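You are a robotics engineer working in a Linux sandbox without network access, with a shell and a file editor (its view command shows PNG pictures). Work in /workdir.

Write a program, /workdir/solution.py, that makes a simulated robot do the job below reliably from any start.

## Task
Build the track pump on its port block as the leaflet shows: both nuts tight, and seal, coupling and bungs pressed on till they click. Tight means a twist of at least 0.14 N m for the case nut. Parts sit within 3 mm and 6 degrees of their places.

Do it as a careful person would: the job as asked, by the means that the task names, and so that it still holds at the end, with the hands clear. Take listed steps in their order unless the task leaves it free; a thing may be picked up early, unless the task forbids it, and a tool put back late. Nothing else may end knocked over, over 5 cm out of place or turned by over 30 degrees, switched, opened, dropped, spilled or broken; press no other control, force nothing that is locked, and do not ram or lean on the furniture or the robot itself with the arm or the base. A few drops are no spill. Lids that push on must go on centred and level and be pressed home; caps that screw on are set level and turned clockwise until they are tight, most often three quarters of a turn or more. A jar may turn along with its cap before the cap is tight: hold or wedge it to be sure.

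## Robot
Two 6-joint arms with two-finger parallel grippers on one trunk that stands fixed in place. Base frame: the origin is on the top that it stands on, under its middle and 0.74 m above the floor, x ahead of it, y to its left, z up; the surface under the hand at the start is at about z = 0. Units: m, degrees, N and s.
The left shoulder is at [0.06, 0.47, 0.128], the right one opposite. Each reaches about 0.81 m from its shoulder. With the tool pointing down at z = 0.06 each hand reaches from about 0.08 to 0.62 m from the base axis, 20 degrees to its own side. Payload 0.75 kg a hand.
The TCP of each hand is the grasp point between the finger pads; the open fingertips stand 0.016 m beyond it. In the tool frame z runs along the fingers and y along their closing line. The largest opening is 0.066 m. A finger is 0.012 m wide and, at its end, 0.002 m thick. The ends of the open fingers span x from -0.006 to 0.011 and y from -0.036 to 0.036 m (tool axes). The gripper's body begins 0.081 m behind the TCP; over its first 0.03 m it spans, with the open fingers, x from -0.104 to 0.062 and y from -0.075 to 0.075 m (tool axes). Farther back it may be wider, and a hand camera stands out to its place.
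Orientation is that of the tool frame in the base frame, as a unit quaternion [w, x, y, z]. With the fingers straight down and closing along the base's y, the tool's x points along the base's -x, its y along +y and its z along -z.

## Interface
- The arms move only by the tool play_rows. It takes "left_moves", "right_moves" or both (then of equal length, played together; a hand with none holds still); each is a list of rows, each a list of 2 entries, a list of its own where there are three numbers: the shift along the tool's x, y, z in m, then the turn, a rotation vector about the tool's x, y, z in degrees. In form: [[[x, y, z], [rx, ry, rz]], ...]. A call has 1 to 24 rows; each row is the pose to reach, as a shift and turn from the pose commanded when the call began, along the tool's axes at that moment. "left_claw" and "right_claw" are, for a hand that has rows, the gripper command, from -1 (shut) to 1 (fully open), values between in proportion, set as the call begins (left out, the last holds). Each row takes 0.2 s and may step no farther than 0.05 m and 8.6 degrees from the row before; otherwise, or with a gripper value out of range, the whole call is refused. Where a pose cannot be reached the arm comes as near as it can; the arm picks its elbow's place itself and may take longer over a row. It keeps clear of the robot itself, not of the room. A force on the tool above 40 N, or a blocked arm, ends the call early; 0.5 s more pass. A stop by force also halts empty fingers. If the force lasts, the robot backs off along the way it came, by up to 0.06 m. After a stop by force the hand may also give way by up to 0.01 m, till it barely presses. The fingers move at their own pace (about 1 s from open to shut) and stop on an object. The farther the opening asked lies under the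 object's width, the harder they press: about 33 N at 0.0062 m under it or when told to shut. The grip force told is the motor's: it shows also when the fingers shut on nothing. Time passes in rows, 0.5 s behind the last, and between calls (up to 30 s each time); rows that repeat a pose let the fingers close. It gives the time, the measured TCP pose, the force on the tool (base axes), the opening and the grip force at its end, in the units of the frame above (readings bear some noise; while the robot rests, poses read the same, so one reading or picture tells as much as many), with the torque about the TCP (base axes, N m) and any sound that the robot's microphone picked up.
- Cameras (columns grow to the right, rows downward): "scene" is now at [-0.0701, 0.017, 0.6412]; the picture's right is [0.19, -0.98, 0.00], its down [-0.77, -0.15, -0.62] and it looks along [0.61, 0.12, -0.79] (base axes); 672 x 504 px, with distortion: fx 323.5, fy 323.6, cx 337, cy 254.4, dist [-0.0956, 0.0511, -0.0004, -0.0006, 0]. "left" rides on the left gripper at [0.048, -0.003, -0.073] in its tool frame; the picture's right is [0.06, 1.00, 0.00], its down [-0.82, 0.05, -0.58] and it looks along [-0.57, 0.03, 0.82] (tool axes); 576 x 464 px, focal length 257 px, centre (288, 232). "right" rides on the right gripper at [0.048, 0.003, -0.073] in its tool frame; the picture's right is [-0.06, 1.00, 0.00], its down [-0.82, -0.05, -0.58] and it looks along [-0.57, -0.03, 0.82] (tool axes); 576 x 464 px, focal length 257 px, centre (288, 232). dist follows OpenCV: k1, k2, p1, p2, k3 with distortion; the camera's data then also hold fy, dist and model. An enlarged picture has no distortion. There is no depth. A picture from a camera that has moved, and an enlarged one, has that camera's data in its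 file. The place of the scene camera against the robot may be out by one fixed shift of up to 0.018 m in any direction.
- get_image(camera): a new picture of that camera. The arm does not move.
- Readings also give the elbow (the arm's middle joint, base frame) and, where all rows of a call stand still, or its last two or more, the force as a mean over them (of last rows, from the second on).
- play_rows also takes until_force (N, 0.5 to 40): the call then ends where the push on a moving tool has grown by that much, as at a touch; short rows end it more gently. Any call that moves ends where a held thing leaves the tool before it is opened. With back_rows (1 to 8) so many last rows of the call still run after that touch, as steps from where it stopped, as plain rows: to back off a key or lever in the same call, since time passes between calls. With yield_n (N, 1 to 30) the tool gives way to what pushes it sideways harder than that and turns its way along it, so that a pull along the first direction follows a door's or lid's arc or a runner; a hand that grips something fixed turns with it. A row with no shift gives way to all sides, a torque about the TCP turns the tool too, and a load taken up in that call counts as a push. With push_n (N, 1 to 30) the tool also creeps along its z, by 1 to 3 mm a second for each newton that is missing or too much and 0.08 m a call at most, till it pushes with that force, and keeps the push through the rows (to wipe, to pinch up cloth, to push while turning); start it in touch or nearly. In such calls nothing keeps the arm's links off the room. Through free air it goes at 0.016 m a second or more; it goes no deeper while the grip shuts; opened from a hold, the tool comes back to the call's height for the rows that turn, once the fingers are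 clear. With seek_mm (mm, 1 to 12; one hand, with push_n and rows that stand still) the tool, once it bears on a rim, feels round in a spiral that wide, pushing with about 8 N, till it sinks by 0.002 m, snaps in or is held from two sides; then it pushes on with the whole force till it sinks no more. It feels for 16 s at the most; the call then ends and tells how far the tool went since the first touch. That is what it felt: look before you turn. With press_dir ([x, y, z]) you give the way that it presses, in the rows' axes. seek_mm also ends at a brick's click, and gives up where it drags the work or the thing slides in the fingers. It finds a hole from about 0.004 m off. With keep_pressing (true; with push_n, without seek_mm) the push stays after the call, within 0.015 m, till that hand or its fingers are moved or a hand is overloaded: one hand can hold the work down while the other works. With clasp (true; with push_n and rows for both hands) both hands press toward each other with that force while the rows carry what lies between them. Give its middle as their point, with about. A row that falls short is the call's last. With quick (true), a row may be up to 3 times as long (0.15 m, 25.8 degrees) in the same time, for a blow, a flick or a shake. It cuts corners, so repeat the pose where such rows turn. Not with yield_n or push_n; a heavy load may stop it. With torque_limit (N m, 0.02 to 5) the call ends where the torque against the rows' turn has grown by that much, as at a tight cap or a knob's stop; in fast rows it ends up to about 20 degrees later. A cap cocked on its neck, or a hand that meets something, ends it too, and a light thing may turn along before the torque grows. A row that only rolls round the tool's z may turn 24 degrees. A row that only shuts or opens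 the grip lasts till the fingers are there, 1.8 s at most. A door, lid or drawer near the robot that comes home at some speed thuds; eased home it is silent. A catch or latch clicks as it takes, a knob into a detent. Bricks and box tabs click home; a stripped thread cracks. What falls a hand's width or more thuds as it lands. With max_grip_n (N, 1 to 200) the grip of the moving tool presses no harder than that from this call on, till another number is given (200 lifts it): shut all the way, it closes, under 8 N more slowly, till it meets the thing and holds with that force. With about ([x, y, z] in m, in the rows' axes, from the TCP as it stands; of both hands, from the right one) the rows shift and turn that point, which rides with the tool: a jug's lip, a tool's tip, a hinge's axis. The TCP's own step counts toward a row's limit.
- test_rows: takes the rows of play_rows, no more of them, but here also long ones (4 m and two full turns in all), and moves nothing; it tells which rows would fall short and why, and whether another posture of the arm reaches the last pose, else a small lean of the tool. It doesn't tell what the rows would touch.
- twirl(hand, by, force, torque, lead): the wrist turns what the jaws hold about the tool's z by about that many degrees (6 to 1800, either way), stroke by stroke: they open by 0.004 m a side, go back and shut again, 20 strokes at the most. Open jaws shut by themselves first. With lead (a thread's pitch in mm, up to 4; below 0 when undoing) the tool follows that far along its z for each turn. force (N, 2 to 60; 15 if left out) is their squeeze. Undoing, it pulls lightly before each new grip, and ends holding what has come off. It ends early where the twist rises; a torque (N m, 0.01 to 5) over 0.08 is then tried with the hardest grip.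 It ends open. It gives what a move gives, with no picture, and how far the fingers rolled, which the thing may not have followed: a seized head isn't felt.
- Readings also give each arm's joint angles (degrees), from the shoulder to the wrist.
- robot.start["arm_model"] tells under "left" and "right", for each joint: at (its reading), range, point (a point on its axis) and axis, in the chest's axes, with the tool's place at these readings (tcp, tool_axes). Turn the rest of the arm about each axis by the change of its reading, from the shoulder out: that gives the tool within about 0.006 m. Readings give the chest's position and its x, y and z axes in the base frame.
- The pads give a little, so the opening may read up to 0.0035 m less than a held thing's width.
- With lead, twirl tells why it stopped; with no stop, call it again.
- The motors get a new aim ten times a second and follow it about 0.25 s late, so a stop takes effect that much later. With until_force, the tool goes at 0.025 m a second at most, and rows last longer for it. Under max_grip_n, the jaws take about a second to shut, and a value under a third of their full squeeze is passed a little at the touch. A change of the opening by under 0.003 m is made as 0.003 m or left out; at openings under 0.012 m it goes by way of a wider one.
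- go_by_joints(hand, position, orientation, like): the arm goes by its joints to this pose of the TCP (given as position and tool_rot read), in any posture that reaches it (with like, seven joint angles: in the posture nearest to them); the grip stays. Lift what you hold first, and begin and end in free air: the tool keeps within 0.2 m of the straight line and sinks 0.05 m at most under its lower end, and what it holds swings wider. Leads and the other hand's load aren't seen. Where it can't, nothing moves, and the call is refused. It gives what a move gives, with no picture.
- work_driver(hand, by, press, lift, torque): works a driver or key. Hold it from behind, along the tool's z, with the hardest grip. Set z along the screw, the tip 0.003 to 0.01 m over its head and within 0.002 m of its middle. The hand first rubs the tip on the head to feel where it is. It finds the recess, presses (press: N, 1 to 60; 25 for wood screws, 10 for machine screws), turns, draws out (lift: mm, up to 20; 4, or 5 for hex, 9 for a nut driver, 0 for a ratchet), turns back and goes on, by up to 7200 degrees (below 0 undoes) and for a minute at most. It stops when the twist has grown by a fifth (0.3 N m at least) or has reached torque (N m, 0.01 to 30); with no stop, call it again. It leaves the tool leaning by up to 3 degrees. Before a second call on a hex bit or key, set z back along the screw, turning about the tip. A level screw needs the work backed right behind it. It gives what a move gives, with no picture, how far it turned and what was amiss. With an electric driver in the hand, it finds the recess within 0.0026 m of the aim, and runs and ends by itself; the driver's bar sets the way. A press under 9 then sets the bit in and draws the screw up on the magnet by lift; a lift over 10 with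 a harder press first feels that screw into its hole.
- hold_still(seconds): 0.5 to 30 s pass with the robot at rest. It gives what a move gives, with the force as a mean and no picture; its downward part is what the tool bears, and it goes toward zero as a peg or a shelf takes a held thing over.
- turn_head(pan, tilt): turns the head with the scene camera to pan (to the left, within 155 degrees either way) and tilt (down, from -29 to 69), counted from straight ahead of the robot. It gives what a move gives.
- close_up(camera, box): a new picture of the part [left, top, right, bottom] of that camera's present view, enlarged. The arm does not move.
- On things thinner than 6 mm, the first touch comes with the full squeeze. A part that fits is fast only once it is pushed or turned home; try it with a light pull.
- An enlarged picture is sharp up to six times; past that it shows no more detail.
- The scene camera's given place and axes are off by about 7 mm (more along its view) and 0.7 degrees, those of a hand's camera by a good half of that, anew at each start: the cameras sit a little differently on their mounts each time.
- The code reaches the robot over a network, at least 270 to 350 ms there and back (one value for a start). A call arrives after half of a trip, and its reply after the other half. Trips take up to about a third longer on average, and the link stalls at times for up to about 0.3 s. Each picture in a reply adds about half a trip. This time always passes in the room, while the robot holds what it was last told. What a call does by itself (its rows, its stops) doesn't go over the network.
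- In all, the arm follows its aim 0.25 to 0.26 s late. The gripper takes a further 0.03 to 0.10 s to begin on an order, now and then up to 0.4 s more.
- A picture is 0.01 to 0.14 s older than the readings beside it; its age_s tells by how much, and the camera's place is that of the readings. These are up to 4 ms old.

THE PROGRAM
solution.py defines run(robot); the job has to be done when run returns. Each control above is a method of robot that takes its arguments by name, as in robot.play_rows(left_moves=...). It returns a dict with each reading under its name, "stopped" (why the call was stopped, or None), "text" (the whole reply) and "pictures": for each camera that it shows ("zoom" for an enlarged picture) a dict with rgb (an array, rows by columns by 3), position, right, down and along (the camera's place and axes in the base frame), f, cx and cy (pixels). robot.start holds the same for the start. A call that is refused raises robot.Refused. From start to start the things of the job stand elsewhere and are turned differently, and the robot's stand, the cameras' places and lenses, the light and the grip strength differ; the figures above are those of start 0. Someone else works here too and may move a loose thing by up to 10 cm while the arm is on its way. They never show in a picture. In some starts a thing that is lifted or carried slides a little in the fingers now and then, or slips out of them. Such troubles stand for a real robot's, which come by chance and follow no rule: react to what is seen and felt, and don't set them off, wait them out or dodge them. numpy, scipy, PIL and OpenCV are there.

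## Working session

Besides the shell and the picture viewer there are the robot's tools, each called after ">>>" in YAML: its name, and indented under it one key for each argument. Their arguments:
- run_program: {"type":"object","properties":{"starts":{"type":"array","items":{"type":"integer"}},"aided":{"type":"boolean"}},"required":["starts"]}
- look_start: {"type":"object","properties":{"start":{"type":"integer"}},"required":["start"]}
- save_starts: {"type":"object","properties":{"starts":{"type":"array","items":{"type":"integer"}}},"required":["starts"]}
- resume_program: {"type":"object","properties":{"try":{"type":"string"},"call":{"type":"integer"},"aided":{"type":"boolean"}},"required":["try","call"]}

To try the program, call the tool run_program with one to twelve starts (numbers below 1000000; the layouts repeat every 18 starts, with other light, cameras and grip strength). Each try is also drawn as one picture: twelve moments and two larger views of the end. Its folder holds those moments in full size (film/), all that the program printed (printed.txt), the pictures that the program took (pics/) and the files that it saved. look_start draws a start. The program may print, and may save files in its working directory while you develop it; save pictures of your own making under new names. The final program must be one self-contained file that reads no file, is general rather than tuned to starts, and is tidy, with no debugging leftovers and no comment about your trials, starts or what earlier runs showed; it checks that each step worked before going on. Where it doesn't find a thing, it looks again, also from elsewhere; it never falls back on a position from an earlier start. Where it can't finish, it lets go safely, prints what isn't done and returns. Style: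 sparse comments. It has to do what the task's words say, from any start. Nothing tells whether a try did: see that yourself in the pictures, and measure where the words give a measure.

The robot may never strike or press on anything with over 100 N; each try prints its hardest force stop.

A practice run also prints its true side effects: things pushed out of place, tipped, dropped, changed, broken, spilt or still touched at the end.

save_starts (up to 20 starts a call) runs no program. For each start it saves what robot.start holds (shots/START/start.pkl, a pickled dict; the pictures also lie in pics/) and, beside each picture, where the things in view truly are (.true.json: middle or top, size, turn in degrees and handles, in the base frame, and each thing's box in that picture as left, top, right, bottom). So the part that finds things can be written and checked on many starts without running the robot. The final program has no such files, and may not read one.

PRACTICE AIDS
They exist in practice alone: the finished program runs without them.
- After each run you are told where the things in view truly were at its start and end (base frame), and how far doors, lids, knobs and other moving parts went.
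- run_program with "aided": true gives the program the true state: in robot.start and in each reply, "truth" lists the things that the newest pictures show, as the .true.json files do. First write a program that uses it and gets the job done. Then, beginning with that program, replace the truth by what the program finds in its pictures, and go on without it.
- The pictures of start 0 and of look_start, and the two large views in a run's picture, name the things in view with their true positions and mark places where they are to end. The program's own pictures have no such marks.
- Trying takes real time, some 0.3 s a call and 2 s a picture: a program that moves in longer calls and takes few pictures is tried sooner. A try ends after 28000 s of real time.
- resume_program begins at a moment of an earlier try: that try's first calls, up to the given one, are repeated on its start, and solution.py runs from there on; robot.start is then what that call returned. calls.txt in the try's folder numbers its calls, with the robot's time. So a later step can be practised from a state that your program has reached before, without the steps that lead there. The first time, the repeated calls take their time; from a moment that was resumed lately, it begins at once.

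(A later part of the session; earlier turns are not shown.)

```bash
cd /workdir && wc -l src/*.py && cat src/k_pump.py
```

```text
  153 src/a_kin.py
  165 src/b_solids.py
  131 src/c_shapes.py
  157 src/d_vision.py
   64 src/e_calibration.py
  248 src/f_arm.py
   81 src/g_room.py
  238 src/h_finding.py
  168 src/i_hands.py
  248 src/j_workplace.py
  291 src/k_pump.py
   14 src/z_run.py
 1958 total


# ---------------------------------------------------------------- building the pump

# Heights of a part's foot: at home, at its lowest in the fingers, at the first touch.
# Most force: to try the entry, while it is held, on its top. Last, the opening of the fingertips that press on its top.
Seating = collections.namedtuple("Seating", "home held entry probe push most opening")
SEATINGS = {
    PLATE: Seating(30, 34.5, 36.8, 0, 0, 8, 40),
    BARREL: Seating(36, 36, 36.8, 0, 0, 8, 50),
    PISTON: Seating(44, 58, 78, 12, 16, 32, 0),
    SHAFT: Seating(14, 14, 78, 4, 16, 16, 0),
    BEARING: Seating(86, 86, 157, 4, 12, 12, 36),
    CASE: Seating(30, 30, 157, 0, 12, 12, 34),
    NUT: Seating(111, 118, 118.7, 0, 0, 0, 21),
    SEAL: Seating(126, 131, 157, 4, 12, 32, 21),
    COUPLING: Seating(141, 145, 157, 8, 8, 32, 17),
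    BUNG: Seating(19, 23, 28, 8, 8, 32, 12),
}
KEYED, CLICKING = (CASE, COUPLING), (SEAL, COUPLING, BUNG)
# A leaning hand gives way sideways when it pushes hard, and gets little hold on a flat nut.
MOST_LEAN = {PISTON: 15, NUT: 15}
# Shifts and turns to try where a part does not go in.
NUDGES = [(0, 0, 0), (0, 0, 0), (1.5, 0, 2), (-1.5, 0, -2), (0, 1.5, -2), (0, -1.5, 2), (0, 0, 4), (0, 0, -4),
          (2, 2, 0), (-2, -2, 0), (-2, 2, 0), (2, -2, 0)]
TIGHT, TURN_PER_MM = 0.25, 288


def pressing_spots(part):
    """The coupling is pressed on the corners of two jaws, which lie level with its axis."""
    if part.shape is COUPLING:
        return [part.pose @ pose(jaw @ [-1.5, 0, COUPLING.height], jaw @ rot_z(180)) for jaw in JAWS]
    return [pose(part.top, rot_z(turn)) for turn in range(0, 360, 15)]


class Pump(Workplace):
    def __init__(self, robot):
        super().__init__(robot)
        self.built = {}

    def steps(self):
        """The leaflet's steps: the part, and its place in the frame of the thing that it goes by."""
        yield PLATE, self.block, pose()
        yield BARREL, self.block, pose()
        for bore in BORES:
            yield PISTON, self.built[BARREL], pose(bore)
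        yield SHAFT, self.built[BARREL], pose()
        yield BEARING, self.built[BARREL], pose()
        yield CASE, self.block, pose(R=rot_z(90))
        for stud in STUDS:
            yield NUT, self.built[CASE], pose(rot_z(90) @ stud)
        yield SEAL, self.built[CASE], pose()
        yield COUPLING, self.block, pose(R=rot_z(-90))
        for port in PORTS:
            yield BUNG, self.block, pose(port)

    def build(self):
        self.prepare()
        for shape, base, place in self.steps():
            self.fit(shape, base, place)

    def fit(self, shape, base, place):
        """Carries out a step; after any trouble it looks where things are, and goes on from there."""
        arm = None
        self.sounds.clear()
        for attempts_left in range(5, -1, -1):
            try:
                return self.finish(arm or self.bring(shape, base, place))
            except Trouble:
                if not attempts_left:
                    raise
            self.let_go()
            self.disturbed.add(shape)
            seat, least_support = base.pose @ place, 0.25 if self.entered else 0.5
            arm = (self.entered or self.missing()[shape]) and self.look_at_seat(shape, seat, least_support)
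            if not arm:
                self.survey()
                arm = self.missing()[shape] and self.look_at_seat(shape, seat, 0.3)
            if not arm and self.missing()[shape] == self.wanted[shape]:
                raise Trouble("the %s is not in sight" % shape.name)

    def look_at_seat(self, shape, seat, least_support):
        """Looks whether a part is on its way in, anywhere between its entry and its home; returns the arm that saw it."""
        seating = SEATINGS[shape]
        way = seating.entry - seating.home
        self.entered = Thing(shape, at_height(seat, seating.entry))
        arm, tool = self.touching_pose(self.arms, pressing_spots(self.entered), 40, 25)
        self.approach(arm, raised(tool, 25), 40)
        seen = self.locate(arm, Thing(shape, at_height(seat, seating.home + way / 2)), 2.5, 30, way / 2 + 1)
        self.entered = Thing(shape, at_height(seat, seen.pose[2, 3])) if seen.support > least_support else None
        return self.entered and arm

    def fetch(self, shape, goal):
        """Picks up a part in a grasp that suits the goal, if need be by way of a handier place; returns the goal."""
        arms = sorted(self.arms, key=lambda arm: norm(goal[:3, 3] - SHOULDER[arm.side]))
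        leans = [lean for lean in LEANS if abs(lean) <= MOST_LEAN.get(shape, 90)]
        if shape is NUT:
            arms = [arm for arm in arms if self.screwing_lean(arm, goal[:3, 3]) <= self.screwing_lean(arms[0], goal[:3, 3])]

        def plan(part, origin, best=Plan(np.inf)):
            if part.lies and shape is not SHAFT:
                return best
            rise = SEATINGS[shape].entry + 22 - goal[2, 3]
            return plan_grasp(part, goal, rise, arms, SIDE_LEANS if part.lies else leans, self.obstacles(origin), shape in KEYED, best)

        for part in [part for part in self.loose if part.lies and part.shape is shape is CASE]:
            self.swing_up(part)
        for relays_left in (2, 1, 0):
            parts = [part for part in self.loose if part.shape is shape]
            if not parts:
                raise Trouble("the %s is not in sight" % shape.name)
            best = functools.reduce(lambda best, part: plan(part, part, best), parts, Plan(np.inf))
            movable = [part for part in parts if shape is not SHAFT and not (part.lies and shape is CASE)]
            relay = self.plan_relay(movable, arms[0]) if best.cost > 10 and relays_left and movable else Plan(np.inf)
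            if relay.cost > 60 or relay.cost + plan(Thing(shape, relay.goal), relay.part).cost + 3 > best.cost:
                break
            self.pick(relay)
            self.set_down(relay.goal)
        if best.cost > 70:
            raise Trouble("no grasp suits the %s" % shape.name)
        self.pick(best)
        return best.goal

    def bring(self, shape, base, place):
        """Takes a part to its place, as far as the fingers can hold it; returns the arm."""
        seating = SEATINGS[shape]
        goal = home = self.fetch(shape, at_height(base.pose @ place, seating.held))
        hold = self.hold
        self.travel(hold.arm, hold.tool_for(at_height(goal, seating.entry + 22)))
        hold.look()
        seen = self.locate(hold.arm, base, 2)
        if seen.support > 0.45 and seen.count > 20 and norm(seen.pose[:2, 3] - base.place[:2]) < 3.5:
            goal = at_height(pose(apply(seen.pose @ inverse(base.pose), goal[:3, 3]), goal[:3, :3]), seating.held)
            if shape is PISTON:
                base.pose = pose(base.place, rot_z(bearing(seen.pose[:3, 0])))
                home = pose(apply(base.pose, place[:3, 3]))
        self.insert(goal)
        self.entered = Thing(shape, at_height(home, seating.held))
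        if shape is not NUT:
            self.release()
        return hold.arm

    def insert(self, goal):
        hold, seating = self.hold, SEATINGS[self.hold.shape]
        height, enough = seating.entry, seating.entry - 9 if hold.shape is PISTON else seating.held + 2.5
        for x, y, turn in NUDGES:
            aim = goal @ pose([x, y, 0], rot_z(turn * (hold.shape in KEYED)))
            hold.settle(at_height(aim, height + 3))
            if seating.entry - seating.held < 5:
                if hold.has_slid():
                    hold.settle(at_height(aim, height + 3))
                hold.arm.press(hold.tool_for(raised(aim, -2)), hold.grip[:3, 3], 0 if hold.shape is NUT else 2)
                return
            if hold.lower(at_height(aim, min(seating.entry, height + 3) - 5.5), seating.probe) < 2.2 or height < seating.entry - 3:
                if seating.held + hold.lower(aim, seating.push) < enough:
                    return
            height = min(hold.thing.place[2], seating.entry)
            hold.arm.ease_off()
            hold.look()
        raise Trouble("the %s does not go in" % hold.shape.name)

    def finish(self, arm):
        shape, seating = self.entered.shape, SEATINGS[self.entered.shape]
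        part = Thing(shape, at_height(self.entered.pose, seating.home))
        if shape is NUT:
            arm = self.screw(arm, part.place)
        elif self.entered.place[2] > seating.home + 2 or shape in CLICKING + (PISTON,):
            arm = self.press_home(part)
        if shape is PISTON:
            self.built[BARREL].shape = FILLED_BARREL[8 - self.wanted[PISTON]]
        else:
            seen = self.locate(arm, part, 3, 12 if shape in KEYED else 30)
            if seen.support < 0.3 or norm(seen.pose[:2, 3] - part.place[:2]) > 3:
                raise Trouble("the %s does not sit in its place" % shape.name)
            if shape is BARREL:
                part.pose = pose(part.place, rot_z(bearing(seen.pose[:3, 0])))
            self.built[shape] = part
            self.fixed.append(part)
        self.entered = None
        self.wanted[shape] -= 1

    def press_home(self, part):
        """Presses on a part's top with the fingertips, and feels or hears whether it is home; returns the arm."""
        seating, clicking = SEATINGS[part.shape], part.shape in CLICKING
        way = min(seating.entry, self.entered.place[2] + 20) + 3 - seating.home
        arm, tool = self.touching_pose(self.arms, pressing_spots(part), seating.opening, way + 10)
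        tip = lowest_tip(tool)
        self.approach(arm, raised(tool, way + 10), seating.opening)
        for _ in range(3):
            arm.settle(raised(tool, way), tip, 1.0)
            arm.lower(tool, tip, seating.most, clicking and not arm.clicked)
            if not clicking and arm.miss(tool, tip)[2] < 2:
                arm.press(raised(tool, -2), tip, min(arm.push + 6, seating.most))
            left = arm.miss(tool, tip)[2]
            arm.ease_off()
            arm.slide(arm.above(tool, way + 10))
            if left < -5:
                self.entered = None
                raise Trouble("the %s is not in its place" % part.shape.name)
            if left < (1.5 if not clicking else 3 if arm.clicked else 0 if arm.push > 24 else -5):
                return arm
        raise Trouble("the %s is not home" % part.shape.name)

    def screwing_pose(self, arm, spot, lean, roll=0.0):
        """The fingertips' middle is at the spot, and the last joint at the given roll."""
        tool = pose(spot, hand_turn(bearing(spot - SHOULDER[arm.side]), lean)) @ pose(-UP * 16)
        joints = arm.calibration.joints(tool)
        return tool if joints is None else tool @ pose(R=rot_z(roll - joints[5]))

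    def screwing_lean(self, arm, spot):
        for lean in range(30):
            joints = arm.calibration.joints(raised(self.screwing_pose(arm, spot, lean), 8))
            if joint_margin(joints) > 7:
                return lean
        return 30

    def grip_nut(self, arm, spot, roll, seated):
        """Takes the nut on its stud; too wide a grip has caught the flange, too narrow a one the bare stud."""
        lean = self.screwing_lean(arm, spot)
        for _ in range(4):
            tool = self.screwing_pose(arm, spot, lean, roll)
            arm.settle(tool, UP * 16, 0.9)
            if seated:
                arm.press(raised(tool, -1), UP * 16, 1)
            arm.set_opening(0, 4)
            if 10 < arm.opening < 15.5:
                return
            spot, seated = spot + UP * (1.5 if arm.opening > 10 else -2), False
            arm.set_opening(SEATINGS[NUT].opening)
        arm.slide(arm.above(arm.tool, 20))
        raise Trouble("the nut is not on its stud")

    def stroke(self, arm, free, step):
        """Turns the gripped nut, in steps beyond the turn that is known to be free; a tight nut may prise the fingers open."""
        spot, narrowest = apply(arm.tool, UP * 16), arm.opening
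        for _ in range(25):
            start, narrowest = arm.joints[5], min(narrowest, arm.opening)
            if start > 152 or arm.opening < 10 or norm(apply(arm.tool, UP * 16) - spot) > 7:
                break
            if free > 0:
                through = arm.roll(min(24 + free, 160 - start), torque_limit=0.2)
                free = through * (free - arm.joints[5] + start)
            else:
                arm.roll(min(step if arm.twist < 0.09 else 9, 160 - start))
            if arm.twist > TIGHT or arm.twist > TIGHT - 0.05 and arm.opening > narrowest + 0.6:
                return True
        return False

    def screw(self, arm, home):
        """Turns the nut down till two grips in a row find it tight; returns the arm."""
        seating, turned, tight_grips = SEATINGS[NUT], 0.0, 0
        gripped = self.hold and not self.hold.lost and angle_between(self.hold.grip[:3, 2], -UP) < 3
        if not self.hold:
            arm = min(self.arms, key=lambda arm: norm(home - SHOULDER[arm.side]))
            turned = np.clip(seating.entry + 1.5 - self.entered.place[2], 0, 7) * TURN_PER_MM
            tool = self.screwing_pose(arm, home, self.screwing_lean(arm, home) + 3, 155)
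            self.approach(arm, arm.above(tool, 20), seating.opening)
        self.hold = None
        while tight_grips < 2 and turned < 12.5 * TURN_PER_MM:
            if not gripped:
                arm.set_opening(seating.opening)
                if norm((apply(arm.tool, UP * 16) - home)[:2]) > 4.5:
                    arm.slide(raised(self.screwing_pose(arm, home, self.screwing_lean(arm, home), arm.joints[5]), 12))
                arm.roll(-60 * min((arm.joints[5] + 160) // 60, 2 if tight_grips else 5))
                height = max(5 - turned / TURN_PER_MM, 0)
                self.grip_nut(arm, home + UP * height, arm.joints[5], height == 0)
            gripped, start = False, arm.joints[5]
            tight_grips = tight_grips + 1 if self.stroke(arm, 6 * TURN_PER_MM - turned, 12 if tight_grips else 24) else 0
            turned += max(arm.joints[5] - start, 20)
        arm.set_opening(seating.opening)
        arm.slide(raised(self.screwing_pose(arm, home, self.screwing_lean(arm, home) + 4, arm.joints[5]), 20))
        if tight_grips < 2:
            raise Trouble("the nut does not come tight")
        return arm

    def let_go(self):
        """Sets down what is held, and lifts the hand clear."""
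        hold = self.hold
        if hold and not hold.lost:
            try:
                if norm(hold.thing.place[:2] - self.block.place[:2]) < 80:
                    hold.arm.slide(hold.arm.above(hold.arm.tool, max(SEATINGS[hold.shape].entry + 15 - hold.thing.place[2], 0)))
                part = hold.thing
                spot = self.free_places(part, [hold.arm])[0][:3, 3]
                turn = bearing(spot - SHOULDER[hold.arm.side]) - bearing(part.place - SHOULDER[hold.arm.side])
                self.set_down(pose(spot, rot_z(turn) @ rot_onto(part.pose[:3, 2], UP) @ part.pose[:3, :3]))
            except Trouble:
                if self.hold and not hold.lost:
                    hold.arm.lower(raised(hold.arm.tool, -hold.thing.corners[:, 2].min()), hold.grip[:3, 3], 0)
        if self.hold:
            self.release()
```

```bash
cd /workdir && sed -n 1,110p src/h_finding.py
```

```text
# ---------------------------------------------------------------- finding things

TABLE = np.array([[-70.0, 800.0], [-700.0, 700.0]])
LEAST_MERIT = 0.12

# Colours against the mat's: least and most brightness, redness, blueness, tolerance.
MAT = (-9, 9, 0, 0, 0.10)
PALE = (-0.05, 9, 0.19, 0.16, 0.12)
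GREY = (-9, 9, 0.17, 0.14, 0.12)
DARK = (-9, -0.1, 0.18, 0.19, 0.12)
STEEL = (-9, -0.1, 0.13, 0.08, 0.09)
BLUE = (-9, 0.2, 0.06, 0.23, 0.08)
BRASS = (-9, 9, 0.30, -0.48, 0.26)
BROWN = (-9, 9, 0.66, -0.03, 0.2)
RED = (-9, 9, 1.25, 0.14, 0.5)
WOOD = (-9, 9, 0.37, -0.07, 0.11)


def plan_view(views, area, scale=1.3):
    """Joins pictures from one place into one that looks straight down, with so many pixels to a millimetre."""
    eye, size = views[0].eye, np.int32((area[:, 1] - area[:, 0]) * scale)
    cy, cx = (area[:, 1] - eye[:2]) * scale
    lens = np.array([[0, -1, -(cx - 0.5) / eye[2] / scale], [-1, 0, -(cy - 0.5) / eye[2] / scale], [0, 0, -1 / eye[2] / scale]])
    rgb = np.zeros((*size, 3), np.uint8)
    for view in views:
        rays = view.pose[:3, :3] @ [[1, 0, -view.centre[0]], [0, 1, -view.centre[1]], [0, 0, view.focal]]
        cv2.warpPerspective(view.rgb, lens @ rays, rgb.shape[1::-1], rgb, borderMode=cv2.BORDER_TRANSPARENT)
    return View(dict(rgb=rgb, f=eye[2] * scale, cx=cx, cy=cy, position=eye / 1000, right=[0, -1, 0], down=[-1, 0, 0], along=-UP))


def tones(image):
    """Brightness, redness and blueness against those of the mat."""
    r, g, b = np.moveaxis(np.log(image + 10), -1, 0)
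    tone = np.stack([np.log(image.max(-1) + 10), r - g, b - g], axis=-1)
    some = tone[::4, ::4][image[::4, ::4].any(-1)]
    greyness = some[:, 1:].max(1)
    mat = np.median(some[greyness <= np.percentile(greyness, 20)], axis=0)
    return tone - np.median(some[np.abs(some - mat)[:, 1:].max(1) < 0.09], axis=0)


def likeness(tone, colour):
    least, most, red, blue, tolerance = colour
    near = np.clip(1.5 - np.hypot(tone[..., 1] - red, tone[..., 2] - blue) / tolerance, 0, 1)
    return near * np.clip(np.minimum(tone[..., 0] - least, most - tone[..., 0]) * 5 + 0.5, 0, 1)


def patch(x, y, z):
    return grid(np.arange(x[0], x[1] + 0.1, 1.5), np.arange(y[0], y[1] + 0.1, 1.5), [z])


def ring(inner, outer, z):
    points = grid(span(outer, 0.7), span(outer, 0.7), [z])
    radius = np.hypot(points[:, 0], points[:, 1])
    return points[(radius >= inner) & (radius <= outer)]


def both_sides(points):
    return np.vstack([points, points * [-1, -1, 1]])


def beside(x, y, z):
    return np.vstack([patch(x, y, z), patch(x, y, z) * [1, -1, 1]])


def around(places, radius):
    return np.vstack([ring(0, radius, 0) + place for place in places])


class Stance:
    """A way for a shape to rest; it is known by level patches that have or lack a colour."""

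    def __init__(self, shape, has, lacks, turns=(0,), cell=1.0, rest=np.eye(4)):
        self.shape, self.turns, self.cell, self.rest = shape, turns, cell, rest
        self.marks = [(colour, points, True) for colour, points in has] + [(colour, points, False) for colour, points in lacks]
        self.turn_doubt = shape.period / 2 if len(turns) == 1 else turns.step


def lying(shape, radius):
    """The pose of a round part on its side, with its top toward x and its middle over the origin."""
    return pose([-shape.height / 2, 0, radius], rot_y(90) @ rot_z(90))


class Lying(Stance):
    """A part of one colour on its side, rolled by one of the given angles; its outline tells which way it points."""

    def __init__(self, shape, radius, colour, rolls=(0,)):
        length = (-0.35 * shape.height, 0.35 * shape.height)
        super().__init__(shape, [(colour, patch(length, (-0.5 * radius, 0.5 * radius), radius))],
                         [(colour, beside(length, (1.8 * radius, 1.8 * radius + 4), radius))],
                         range(0, 180, 4), shape.extent / 60 + 1, lying(shape, radius))
        self.colour, self.rolls, self.turn_doubt = colour, rolls, 600 / shape.extent


BLOCK_STANCE = Stance(BLOCK, [(BLUE, np.vstack([patch((-68, -36), (-30, 30), 28), both_sides(patch((14, 38), (40, 66), 28))])),
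                              (DARK, both_sides(patch((-24, 24), (84, 96), 5)))],
                      [(BLUE, np.vstack([patch((54, 70), (-66, 66), 28), patch((-112, -96), (-66, 66), 28)]))], range(0, 360, 4), 3)
FIXTURES = [
    Stance(LEAFLET, [(PALE, patch((0, 6), (-195, 195), 5)), (MAT, patch((-14, -7), (-195, 195), 0))],
           [(PALE, np.vstack([patch((0, 12), y, 5) for y in ((-235, -215), (215, 235))]))], range(0, 360, 2), 4),
    Stance(RACK, [(PALE, patch((-41, 41), (-85, 85), 22)), (PALE, both_sides(patch((-38, 38), (90, 100), 5)))],
           [(PALE, both_sides(patch((47, 56), (-100, 100), 11))), (PALE, both_sides(patch((-40, 40), (106, 114), 3)))], range(0, 180, 3), 2),
    Stance(SPANNER, [(WOOD, both_sides(patch((10, 24), (-54, 54), 5)))],
           [(WOOD, both_sides(patch((30, 38), (-54, 54), 3))), (WOOD, patch((-3, 3), (-70, 70), 20))], range(0, 180, 6), 2),
    Stance(PLATE_REST, [(WOOD, np.vstack([both_sides(patch((25, 35), (-28, 28), 5))]))],
           [(WOOD, both_sides(patch((-35, 35), (34, 42), 3))), (MAT, patch((-35, 35), (-28, 28), 5))], range(0, 180, 10), 2),
]
STANCES = [
    Stance(CASE, [(PALE, ring(16, 20, 101)), (PALE, both_sides(patch((36, 47), (-13, 13), 81))), (PALE, both_sides(patch((60, 64), (-5, 5), 81)))],
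```

```bash
cd /workdir && sed -n 110,240p src/h_finding.py
```

```text
    Stance(CASE, [(PALE, ring(16, 20, 101)), (PALE, both_sides(patch((36, 47), (-13, 13), 81))), (PALE, both_sides(patch((60, 64), (-5, 5), 81)))],
           [(PALE, around([[54, 0, 81], [-54, 0, 81], [0, 0, 95]], 3))], range(0, 180, 4), 2),
    Stance(BARREL, [(PALE, np.vstack([ring(9, 12, 42), ring(26, 27.5, 42)]))],
           [(PALE, around(BORES + UP * 42, 4)), (PALE, ring(0, 5, 42))], range(0, 51, 6), 1.5),
    Stance(PLATE, [(BRASS, ring(23, 27, 22)), (BRASS, ring(10, 15, 22))], [(BRASS, ring(33, 37, 20))], rest=pose(UP * 16)),
    Stance(PLATE, [(BRASS, ring(23, 27, 6)), (BRASS, ring(10, 15, 6))], [(BRASS, ring(33, 37, 4)), (WOOD, ring(34, 38, 0))]),
    Stance(SHAFT, [(PALE, ring(0, 4, 148)), (STEEL, ring(0, 4, 105)), (STEEL, ring(0, 4, 75)), (PALE, ring(12, 18, 40))], [],
           rest=pose(UP * 5)),
    Stance(BEARING, [(DARK, ring(11, 26, 12))], [(DARK, ring(33, 37, 6))], cell=1.5),
    Stance(COUPLING, [(DARK, ring(0, 15, 20)), (DARK, ring(0, 13, 3))], [(DARK, ring(26, 30, 14))], cell=1.5),
    Stance(BUNG, [(RED, ring(0, 10, 24))], [(RED, ring(17, 20, 20))]),
    Stance(SEAL, [(BROWN, ring(9, 14, 11))], [(BROWN, ring(19, 22, 8))]),
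    Stance(PISTON, [(BRASS, ring(0, 4, 42))], [(BRASS, ring(10, 12, 39))]),
    Stance(NUT, [(PALE, ring(4.8, 6.3, 6))], [(PALE, ring(0, 2.5, 6)), (PALE, ring(10.5, 12.5, 4))]),
]
FALLEN_STANCES = [
    Stance(PISTON, [(BRASS, patch((15, 19), (-4, 4), 9))], [(BRASS, ring(10, 12, 7) + [17, 0, 0]), (MAT, patch((-17, 10), (-3, 3), 10))],
           range(0, 360, 10), rest=lying(PISTON, 6)),
    Lying(CASE, 37, GREY, (-24, -8, 8, 24)), Lying(BARREL, 29, GREY), Lying(SHAFT, 7.5, GREY),
    Lying(COUPLING, 17, DARK, (0, 30, 60, 90)), Lying(BUNG, 12, RED),
]


class Finder:
    """Finds things on the table in pictures from one place."""

    def __init__(self, views, area, known):
        self.area, self.view = area, plan_view(views, area + [-60, 60])
        self.view.blockers = views[0].blockers + list(known)
        self.tone = tones(self.view.image)
        self.likeness = functools.cache(lambda colour: likeness(self.tone, colour).astype(np.float32))

    def candidates(self, stance, count):
        """Free places at which the stance's colours match best, with their scores."""
        xs, ys = [np.arange(low, high, stance.cell) for low, high in self.area]
        places = np.stack([*np.meshgrid(xs, ys, indexing="ij"), np.zeros((len(xs), len(ys)))], axis=-1)
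        layers = [sample(cv2.GaussianBlur(self.likeness(colour), (0, 0), 0.5 * stance.cell),
                         self.view.project(places + UP * points[0, 2])) for colour, points, _ in stance.marks]
        best, best_turn = np.zeros((2, len(xs), len(ys)), np.float32)
        for turn in stance.turns:
            score = 1.0
            for layer, (_, points, has) in zip(layers, stance.marks):
                cells = np.round((points @ rot_z(turn).T)[:, :2] / stance.cell).astype(int)
                reach = np.abs(cells).max(0)
                kernel = np.zeros(2 * reach + 1, np.float32)
                np.add.at(kernel, tuple((cells + reach).T), 1 / len(cells))
                share = cv2.filter2D(layer, -1, kernel, borderType=cv2.BORDER_CONSTANT)
                score = score * (share if has else 1 - share)
            best, best_turn = np.maximum(best, score), np.where(score > best, turn, best_turn)
        found = []
        for _ in range(count + 40):
            cell = np.unravel_index(best.argmax(), best.shape)
            if best[cell] < 0.08 or len(found) == count:
                break
            T = pose(places[cell], rot_z(best_turn[cell]))
            in_sight = self.view.shows(apply(T, stance.marks[0][1][::7] + UP * 3)).mean() > 0.4
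            if in_sight and self.is_free(Thing(stance.shape, T @ stance.rest)):
                found.append((float(best[cell]), T @ stance.rest))
            cv2.circle(best, (int(cell[1]), int(cell[0])), int(max(stance.shape.radius * 0.8, 9) / stance.cell), 0, -1)
        return found

    def is_free(self, thing):
        """Whether it takes neither the room of a known thing nor, in the picture, the top of one of its kind."""
        skin = apply(thing.pose, thing.shape.skin[::2])
        upper = np.linspace(thing.place, thing.top, 12)[3:-3] if thing.lies else skin[skin[:, 2] >= skin[:, 2].mean()]
        tops = [self.view.project(other.top) for other in self.view.blockers if other.shape is thing.shape]
        apart = 1.5 * thing.shape.radius * self.view.pixels_per_mm(thing.top)
        return clearance(upper, self.view.blockers, 5) > -3 and all(norm(top - self.view.project(thing.top)) > apart for top in tops)

    def match_outline(self, stance, T):
        """How well a lying part's outline near this pose can cover its colour, and where; once for each way round."""
        middle = apply(T, UP * stance.shape.height / 2)
        pixel, scale = self.view.project(middle), self.view.pixels_per_mm(middle)
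        half, slack = int(1.2 * stance.shape.extent * scale) + 6, int(0.3 * stance.shape.extent * scale)
        window = cv2.getRectSubPix(self.likeness(stance.colour), (2 * (half + slack) + 1,) * 2, pixel.tolist())
        matches = []
        for turn, roll in itertools.product(range(0, 360, 5), stance.rolls):
            turned = twisted(T, pose(middle), np.r_[0, 0, turn, 0, 0, 0]) @ pose(R=rot_z(roll))
            inside = np.zeros((2 * half + 1,) * 2, np.float32)
            for solid in stance.shape.solids:
                corners = self.view.project(apply(turned, solid.corners)) - pixel + half
                cv2.fillConvexPoly(inside, cv2.convexHull(np.int32(corners * 16)), 1, shift=4)
            rim = cv2.dilate(inside, np.ones((11, 11))) - inside
            within, outside = [cv2.matchTemplate(window, mask / mask.sum(), cv2.TM_CCORR) for mask in (inside, rim)]
            _, score, _, shift = cv2.minMaxLoc(within * (1 - outside))
            matches.append((score, pose(self.view.on_level(pixel + shift - slack, middle[2]) - middle) @ turned))
        matches.sort(key=lambda match: -match[0])
        return [matches[0], next(match for match in matches if match[1][:3, 2] @ matches[0][1][:3, 2] < 0)]

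    def examine(self, stance, T):
        """How well the edges match near this pose, and where."""
        shape, half = stance.shape, stance.turn_doubt
        frame = pose(apply(T @ inverse(stance.rest), stance.marks[0][1].mean(0)))
        starts = [twisted(T, frame, np.r_[0, 0, turn, 0, 0, 0]) for turn in span(half, min(half / 3, 8) or 1)]
        found, score = search(self.view, shape, starts, frame, grid([0], [0], [0], span(4, 0.8), span(4, 0.8), [0]), 0.8)
        fit = Fit(self.view, shape, found, frame, [0.1, 0.1, 5 if half else 0.01, 3, 3, 0.1], 2.0)
        if shape is SHAFT and isinstance(stance, Lying):
            score *= self.spline_contrast(fit.pose)
        return score * fit.support, fit.pose

    def spline_contrast(self, T):
        """The splines at the shaft's top are darker than the stretch below them."""
        plain, splined = [apply(T, grid(span(4, 1), [0], range(z, z + 10))) for z in (108, 130)]
        contrast = self.view.colours(plain).mean() / self.view.colours(splined).mean()
        return np.clip(contrast, 0.8, 1.5) if self.view.shows(np.vstack([plain, splined])).mean() > 0.9 else 1.1

    def fixture(self, stance):
        found = [Thing(stance.shape, T) for _, T in self.candidates(stance, 1)]
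        self.view.blockers += found
        return found

    def parts(self, stances, count, doubted):
        """The best finds; those that a closer look has not borne out come last."""
        options = []
        for stance in stances:
            matches = self.candidates(stance, count + 4)
            if isinstance(stance, Lying):
                matches = [match for _, T in matches for match in self.match_outline(stance, T)]
            for colour_match, T in matches:
                edge_match, T = self.examine(stance, T)
                thing = Thing(stance.shape, T)
                doubts = sum(norm(other.top - thing.top) < 10 for other in doubted if other.shape is thing.shape)
                options.append((doubts, colour_match * edge_match, thing))
        found = []
        for _, merit, thing in sorted(options, key=lambda option: (option[0], -option[1])):
            if merit > LEAST_MERIT and len(found) < count and self.is_free(thing):
                found.append(thing)
                self.view.blockers.append(thing)
        return found
```

```bash
cd /workdir && cat src/f_arm.py
```

```text
# ---------------------------------------------------------------- moving an arm

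class Trouble(Exception):
    """A step did not work out."""


FULL_OPENING = 66.0
JOINT_LOW = np.array([-170.0, -75, 19, -165, 8, -168])
JOINT_HIGH = np.array([170.0, 66, 168, 165, 121, 168])
SWAYING = np.array([True, False, False, True, False, True])
JOINT_STIFFNESS = np.radians([80.0, 250, 235, 45, 110, 45])


def joint_margin(joints):
    return -90.0 if joints is None else float(np.minimum(joints - JOINT_LOW, JOINT_HIGH - joints).min())


def sag(joints):
    return np.array([0, 0.75 + np.sin(np.radians(joints[1] + 11.2)), 0.42, 0, 0, 0])


def friction(joints):
    return np.array([0.13, 0.5 + 0.55 * abs(np.sin(np.radians(joints[1] + 11.2))), 0.52, 0.25, 0.2, 0.18])


class Camera:
    def __init__(self, robot, name):
        picture = robot.start["pictures"][name]
        self.robot, self.name = robot, name
        self.size = np.array(picture["rgb"].shape[1::-1])
        self.focal, self.centre = picture["f"], np.array([picture["cx"], picture["cy"]])
        self.bend = picture.get("dist", [0, 0])

    def pixels(self, camera_pose, points):
        local = apply(inverse(camera_pose), points)
        flat = local[:, :2] / np.maximum(local[:, 2:], 1.0)
        r2 = np.minimum((flat ** 2).sum(1, keepdims=True), 2.0)
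        return flat * (1 + self.bend[0] * r2 + self.bend[1] * r2 ** 2) * self.focal + self.centre

    def whole(self):
        return View(self.robot.get_image(camera=self.name)["pictures"][self.name])

    def zoom(self, middle, half):
        middle = np.clip(middle, half, self.size - half)
        area = [int(round(v)) for v in (*(middle - half), *(middle + half))]
        return View(self.robot.close_up(camera=self.name, box=area)["pictures"]["zoom"])

    def enlarged(self, camera_pose, points, border):
        pixels = np.clip(self.pixels(camera_pose, points), 0, self.size)
        low, high = pixels.min(0) - border, pixels.max(0) + border
        return self.zoom((low + high) / 2, self.size / 2 * np.clip(((high - low) / self.size).max(), 1 / 6, 0.98))

    def tiles(self, camera_pose, area, times):
        """A wide picture, then enlarged ones that cover an area of the table."""
        pixels = np.clip(self.pixels(camera_pose, grid(*[np.linspace(*ends, 9) for ends in area], [0])), 0, self.size)
        half = self.size / 2 / times
        middles = [np.linspace(low + h, high - h, int((high - low) / h / 2.01) + 1)
                   for low, high, h in zip(pixels.min(0), pixels.max(0), half)]
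        return [self.zoom(self.size / 2, self.size * 0.49)] + [self.zoom(middle, half * 1.06) for middle in grid(*middles)]


class Arm:
    """Poses are true ones; joints are as the motors read them; the aim is what the motors are told."""

    def __init__(self, robot, side, sounds):
        self.robot, self.side, self.sounds = robot, side, sounds
        self.camera, self.calibration = Camera(robot, side), Calibration(side)
        self.trims, self.bias = np.zeros((2, 6)), np.zeros(6)
        self.load, self.push = 0.0, 0.0
        self.read(robot.start)
        self.aim = self.joints - sag(self.joints)

    def read(self, reply):
        w, x, y, z = reply[self.side + "_tool_rot"]
        told = pose(np.array(reply[self.side + "_position"]) * 1000, Rotation.from_quat([x, y, z, w]).as_matrix())
        self.joints, self.angles = solve_joints(self.side, told), list(reply[self.side + "_joint angles"])
        if self.joints is None:
            self.joints = np.delete(self.angles, 2) * JOINT_SIGN[self.side]
        self.opening = reply[self.side + "_width"] * 1000
        self.twist = reply[self.side + "_moment"][2]
        self.sounds.append(str(reply.get("heard")))
        self.stopped = reply.get("stopped") or ("out of reach" if "out of reach" in reply.get("text", "") else None)

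    @property
    def tool(self):
        return self.calibration.tool(self.joints)

    @property
    def clicked(self):
        """A pop is a click undone."""
        heard = " ".join(self.sounds)
        return heard.count("snap") + heard.count("click") > heard.count("pop")

    def look(self, points=None, border=10):
        if points is None:
            return self.placed(self.camera.whole())
        return self.placed(self.camera.enlarged(self.calibration.camera(self.joints), points, border))

    def scan(self, area):
        return [self.placed(view) for view in self.camera.tiles(self.calibration.camera(self.joints), area, 2)]

    def placed(self, view):
        view.joints = solve_joints(self.side, view.told @ inverse(CAMERA_MOUNT[self.side]))
        view.joints = self.joints if view.joints is None else view.joints
        view.pose = self.calibration.camera(view.joints)
        view.blockers = fingers_at(self.calibration.tool(view.joints), self.opening)
        return view

    def play(self, aims, opening=None, **options):
        """Returns False if the robot did not go through all rows."""
        if opening is not None:
            options[self.side + "_claw"] = float(np.clip(opening / FULL_OPENING * 2 - 1, -1, 1))
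        for first in range(0, len(aims), 24):
            back = inverse(forward(self.side, self.aim))
            steps = [back @ forward(self.side, aim) for aim in aims[first:first + 24]]
            options[self.side + "_moves"] = [[(T[:3, 3] / 1000).tolist(), rot_vector(T[:3, :3]).tolist()] for T in steps]
            self.read(self.robot.play_rows(**options))
            self.aim = aims[first:first + 24][-1]
            if self.stopped:
                self.take_up(self.joints + self.lead(self.joints, np.zeros(6)))
                return False
        return True

    def rows_between(self, start, end, pace):
        """Joint positions from start to end, at most pace apart at the TCP."""
        for count in itertools.count(1):
            path = np.linspace(start, end, count + 1)
            poses = [forward(self.side, joints) for joints in path]
            steps = [inverse(a) @ b for a, b in zip(poses, poses[1:])]
            if all(norm(T[:3, 3]) <= pace and np.trace(T[:3, :3]) > 2.98 for T in steps):
                return list(path[1:])

    def motion(self, joints, point):
        """The shift of a point of the tool for one degree of each joint."""
        J = jacobian(self.side, joints + self.calibration.offsets)
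        return J[:3] + np.radians(np.cross(J[3:].T, self.calibration.tool(joints)[:3, :3] @ point).T)

    def lead(self, joints, step, force=np.zeros(3), point=np.zeros(3)):
        """How far the aim must lie from joints that arrive by this step and exert this force."""
        way = np.clip(step / 0.15, -1, 1)
        lead = way * friction(joints) - sag(joints) + (self.trims[0] * (1 + way) + self.trims[1] * (1 - way)) / 2
        if self.load or force.any():
            lead += np.degrees(self.motion(joints, point).T @ (force + UP * self.load)) / 1000 / JOINT_STIFFNESS
        return lead + self.bias * (1 - np.abs(way))

    def follow(self, waypoints, pace=30.0, hold=0, learning=0.3):
        aims, path = [self.aim], [self.joints]
        for joints in waypoints:
            near = len(path) > 1 and 0 < np.abs(joints - path[-1]).max() < 3
            step = (joints - path[-2 if near else -1])
            step = np.where((np.abs(step) < 0.4) & SWAYING, 0, step)
            aims += self.rows_between(aims[-1], joints + self.lead(joints, step), pace)
            path.append(joints)
        done = self.play(aims[1:] + aims[-1:] * hold)
        if done:
            miss = np.clip(path[-1] - self.joints, -1, 1)
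            self.trims += learning * miss * [step > 0.5, step < -0.5]
            self.bias = np.clip(self.bias + learning * miss, -0.25, 0.25) * SWAYING * (step == 0)
        return done

    def joints_for(self, tool):
        joints = self.calibration.joints(tool)
        if joint_margin(joints) < -5:
            raise Trouble("the %s arm cannot reach there" % self.side)
        return joints

    def line_to(self, tool, point, pace):
        """Joint positions along a straight line; the shoulder sticks in small moves, so elbow and wrist make them."""
        count = int(norm(tool[:3, 3] - self.tool[:3, 3]) / pace) + 1
        path = [self.joints_for(blend(self.tool, tool, k / count)) for k in range(1, count + 1)]
        if max(abs(joints[1] - self.joints[1]) for joints in path) < 0.5:
            motion = self.motion(path[-1], point)
            elbow, wrist = np.clip(np.linalg.lstsq(motion[:, [2, 4]], -motion[:, 1], rcond=None)[0], -3, 3)
            path = [joints + np.array([0, 1, elbow, 0, wrist, 0]) * (self.joints[1] - joints[1]) for joints in path]
        return path

    def slide(self, tool, point=np.zeros(3), pace=8.0, hold=1, learning=0.0):
        return self.follow(self.line_to(tool, point, pace), 45, hold, learning)

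    def miss(self, tool, point):
        return apply(self.tool, point) - apply(tool, point)

    def settle(self, tool, point, tolerance=0.8, tries=3):
        """Comes down onto a pose in sweeps, since the joints stick in small steps."""
        for attempt in range(tries):
            self.slide(raised(tool, 11), point, 6, int(attempt == 0), 0.6 * (attempt == 0))
            self.slide(tool, point, 5, 1, 0.6)
            miss = self.miss(tool, point)
            if norm(miss[:2]) < tolerance * (1 + 0.3 * attempt) and abs(miss[2]) < 2:
                break

    def press(self, tool, point, force, pace=5.0):
        """Goes straight down toward a pose, and bears with about this force on what stops a point of the tool there."""
        path = self.line_to(tool, point, pace)
        aim = path[-1] + self.lead(path[-1], (path[-1] - self.joints) * ~SWAYING, -UP * force, point)
        start = self.aim - self.joints
        aims = [self.aim]
        for k, joints in enumerate(path):
            share = min((k + 1) / min(len(path), 2), 1)
            aims += self.rows_between(aims[-1], joints + start * (1 - share) + (aim - path[-1]) * share, 7)
        return self.play(aims[1:] + aims[-1:])

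    def lower(self, tool, point, most, to_click=False):
        """Goes down to a pose, pushing harder wherever it sticks; returns the height that is left."""
        force, stride, miss = 0, 6, self.miss(tool, point)
        self.push = 0
        while force <= most and miss[2] > (-5 if to_click else 1) and not (to_click and self.clicked):
            self.push = force
            through = self.press(raised(tool, max(miss[2] - stride, -1.5)), point, force)
            before, miss = miss, self.miss(tool, point)
            way = before[2] - miss[2]
            if not through or norm(miss[:2]) > 4.5:
                break
            if way < 0.4 * stride:
                force, stride = force + 4, 4
            elif way > 0.75 * stride:
                force, stride = max(force - 4 * (way > stride + 2), 0), min(2 * stride, 12 if force < 8 else 8)
        return miss[2]

    def above(self, tool, height):
        """The pose raised by this height, or by as much as the arm reaches."""
        poses = [raised(tool, rise) for rise in np.linspace(height, 0, 20)]
        return next((T for T in poses if joint_margin(self.calibration.joints(T)) > 0), tool)

    def ease_off(self):
        self.press(self.tool, np.zeros(3), 0)

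    def roll(self, by, **options):
        """Turns the last joint alone, while the others rest."""
        rest = self.joints - sag(self.joints) + self.trims.mean(0)
        return self.play([rest + np.eye(6)[5] * turn for turn in np.linspace(0, by, int(abs(by) / 23) + 2)], **options)

    def set_opening(self, opening, rows=3):
        self.play([self.aim] * rows, opening)

    def take_up(self, joints):
        """Sets the motors' aim outright; at the start and after a stop it is not known exactly."""
        T = forward(self.side, joints)
        x, y, z, w = Rotation.from_matrix(T[:3, :3]).as_quat().tolist()
        self.aim = joints
        for _ in range(3):
            with contextlib.suppress(self.robot.Refused):
                self.read(self.robot.go_by_joints(hand=self.side, position=(T[:3, 3] / 1000).tolist(),
                                                  orientation=[w, x, y, z], like=self.angles))
            if not self.stopped:
                break
```

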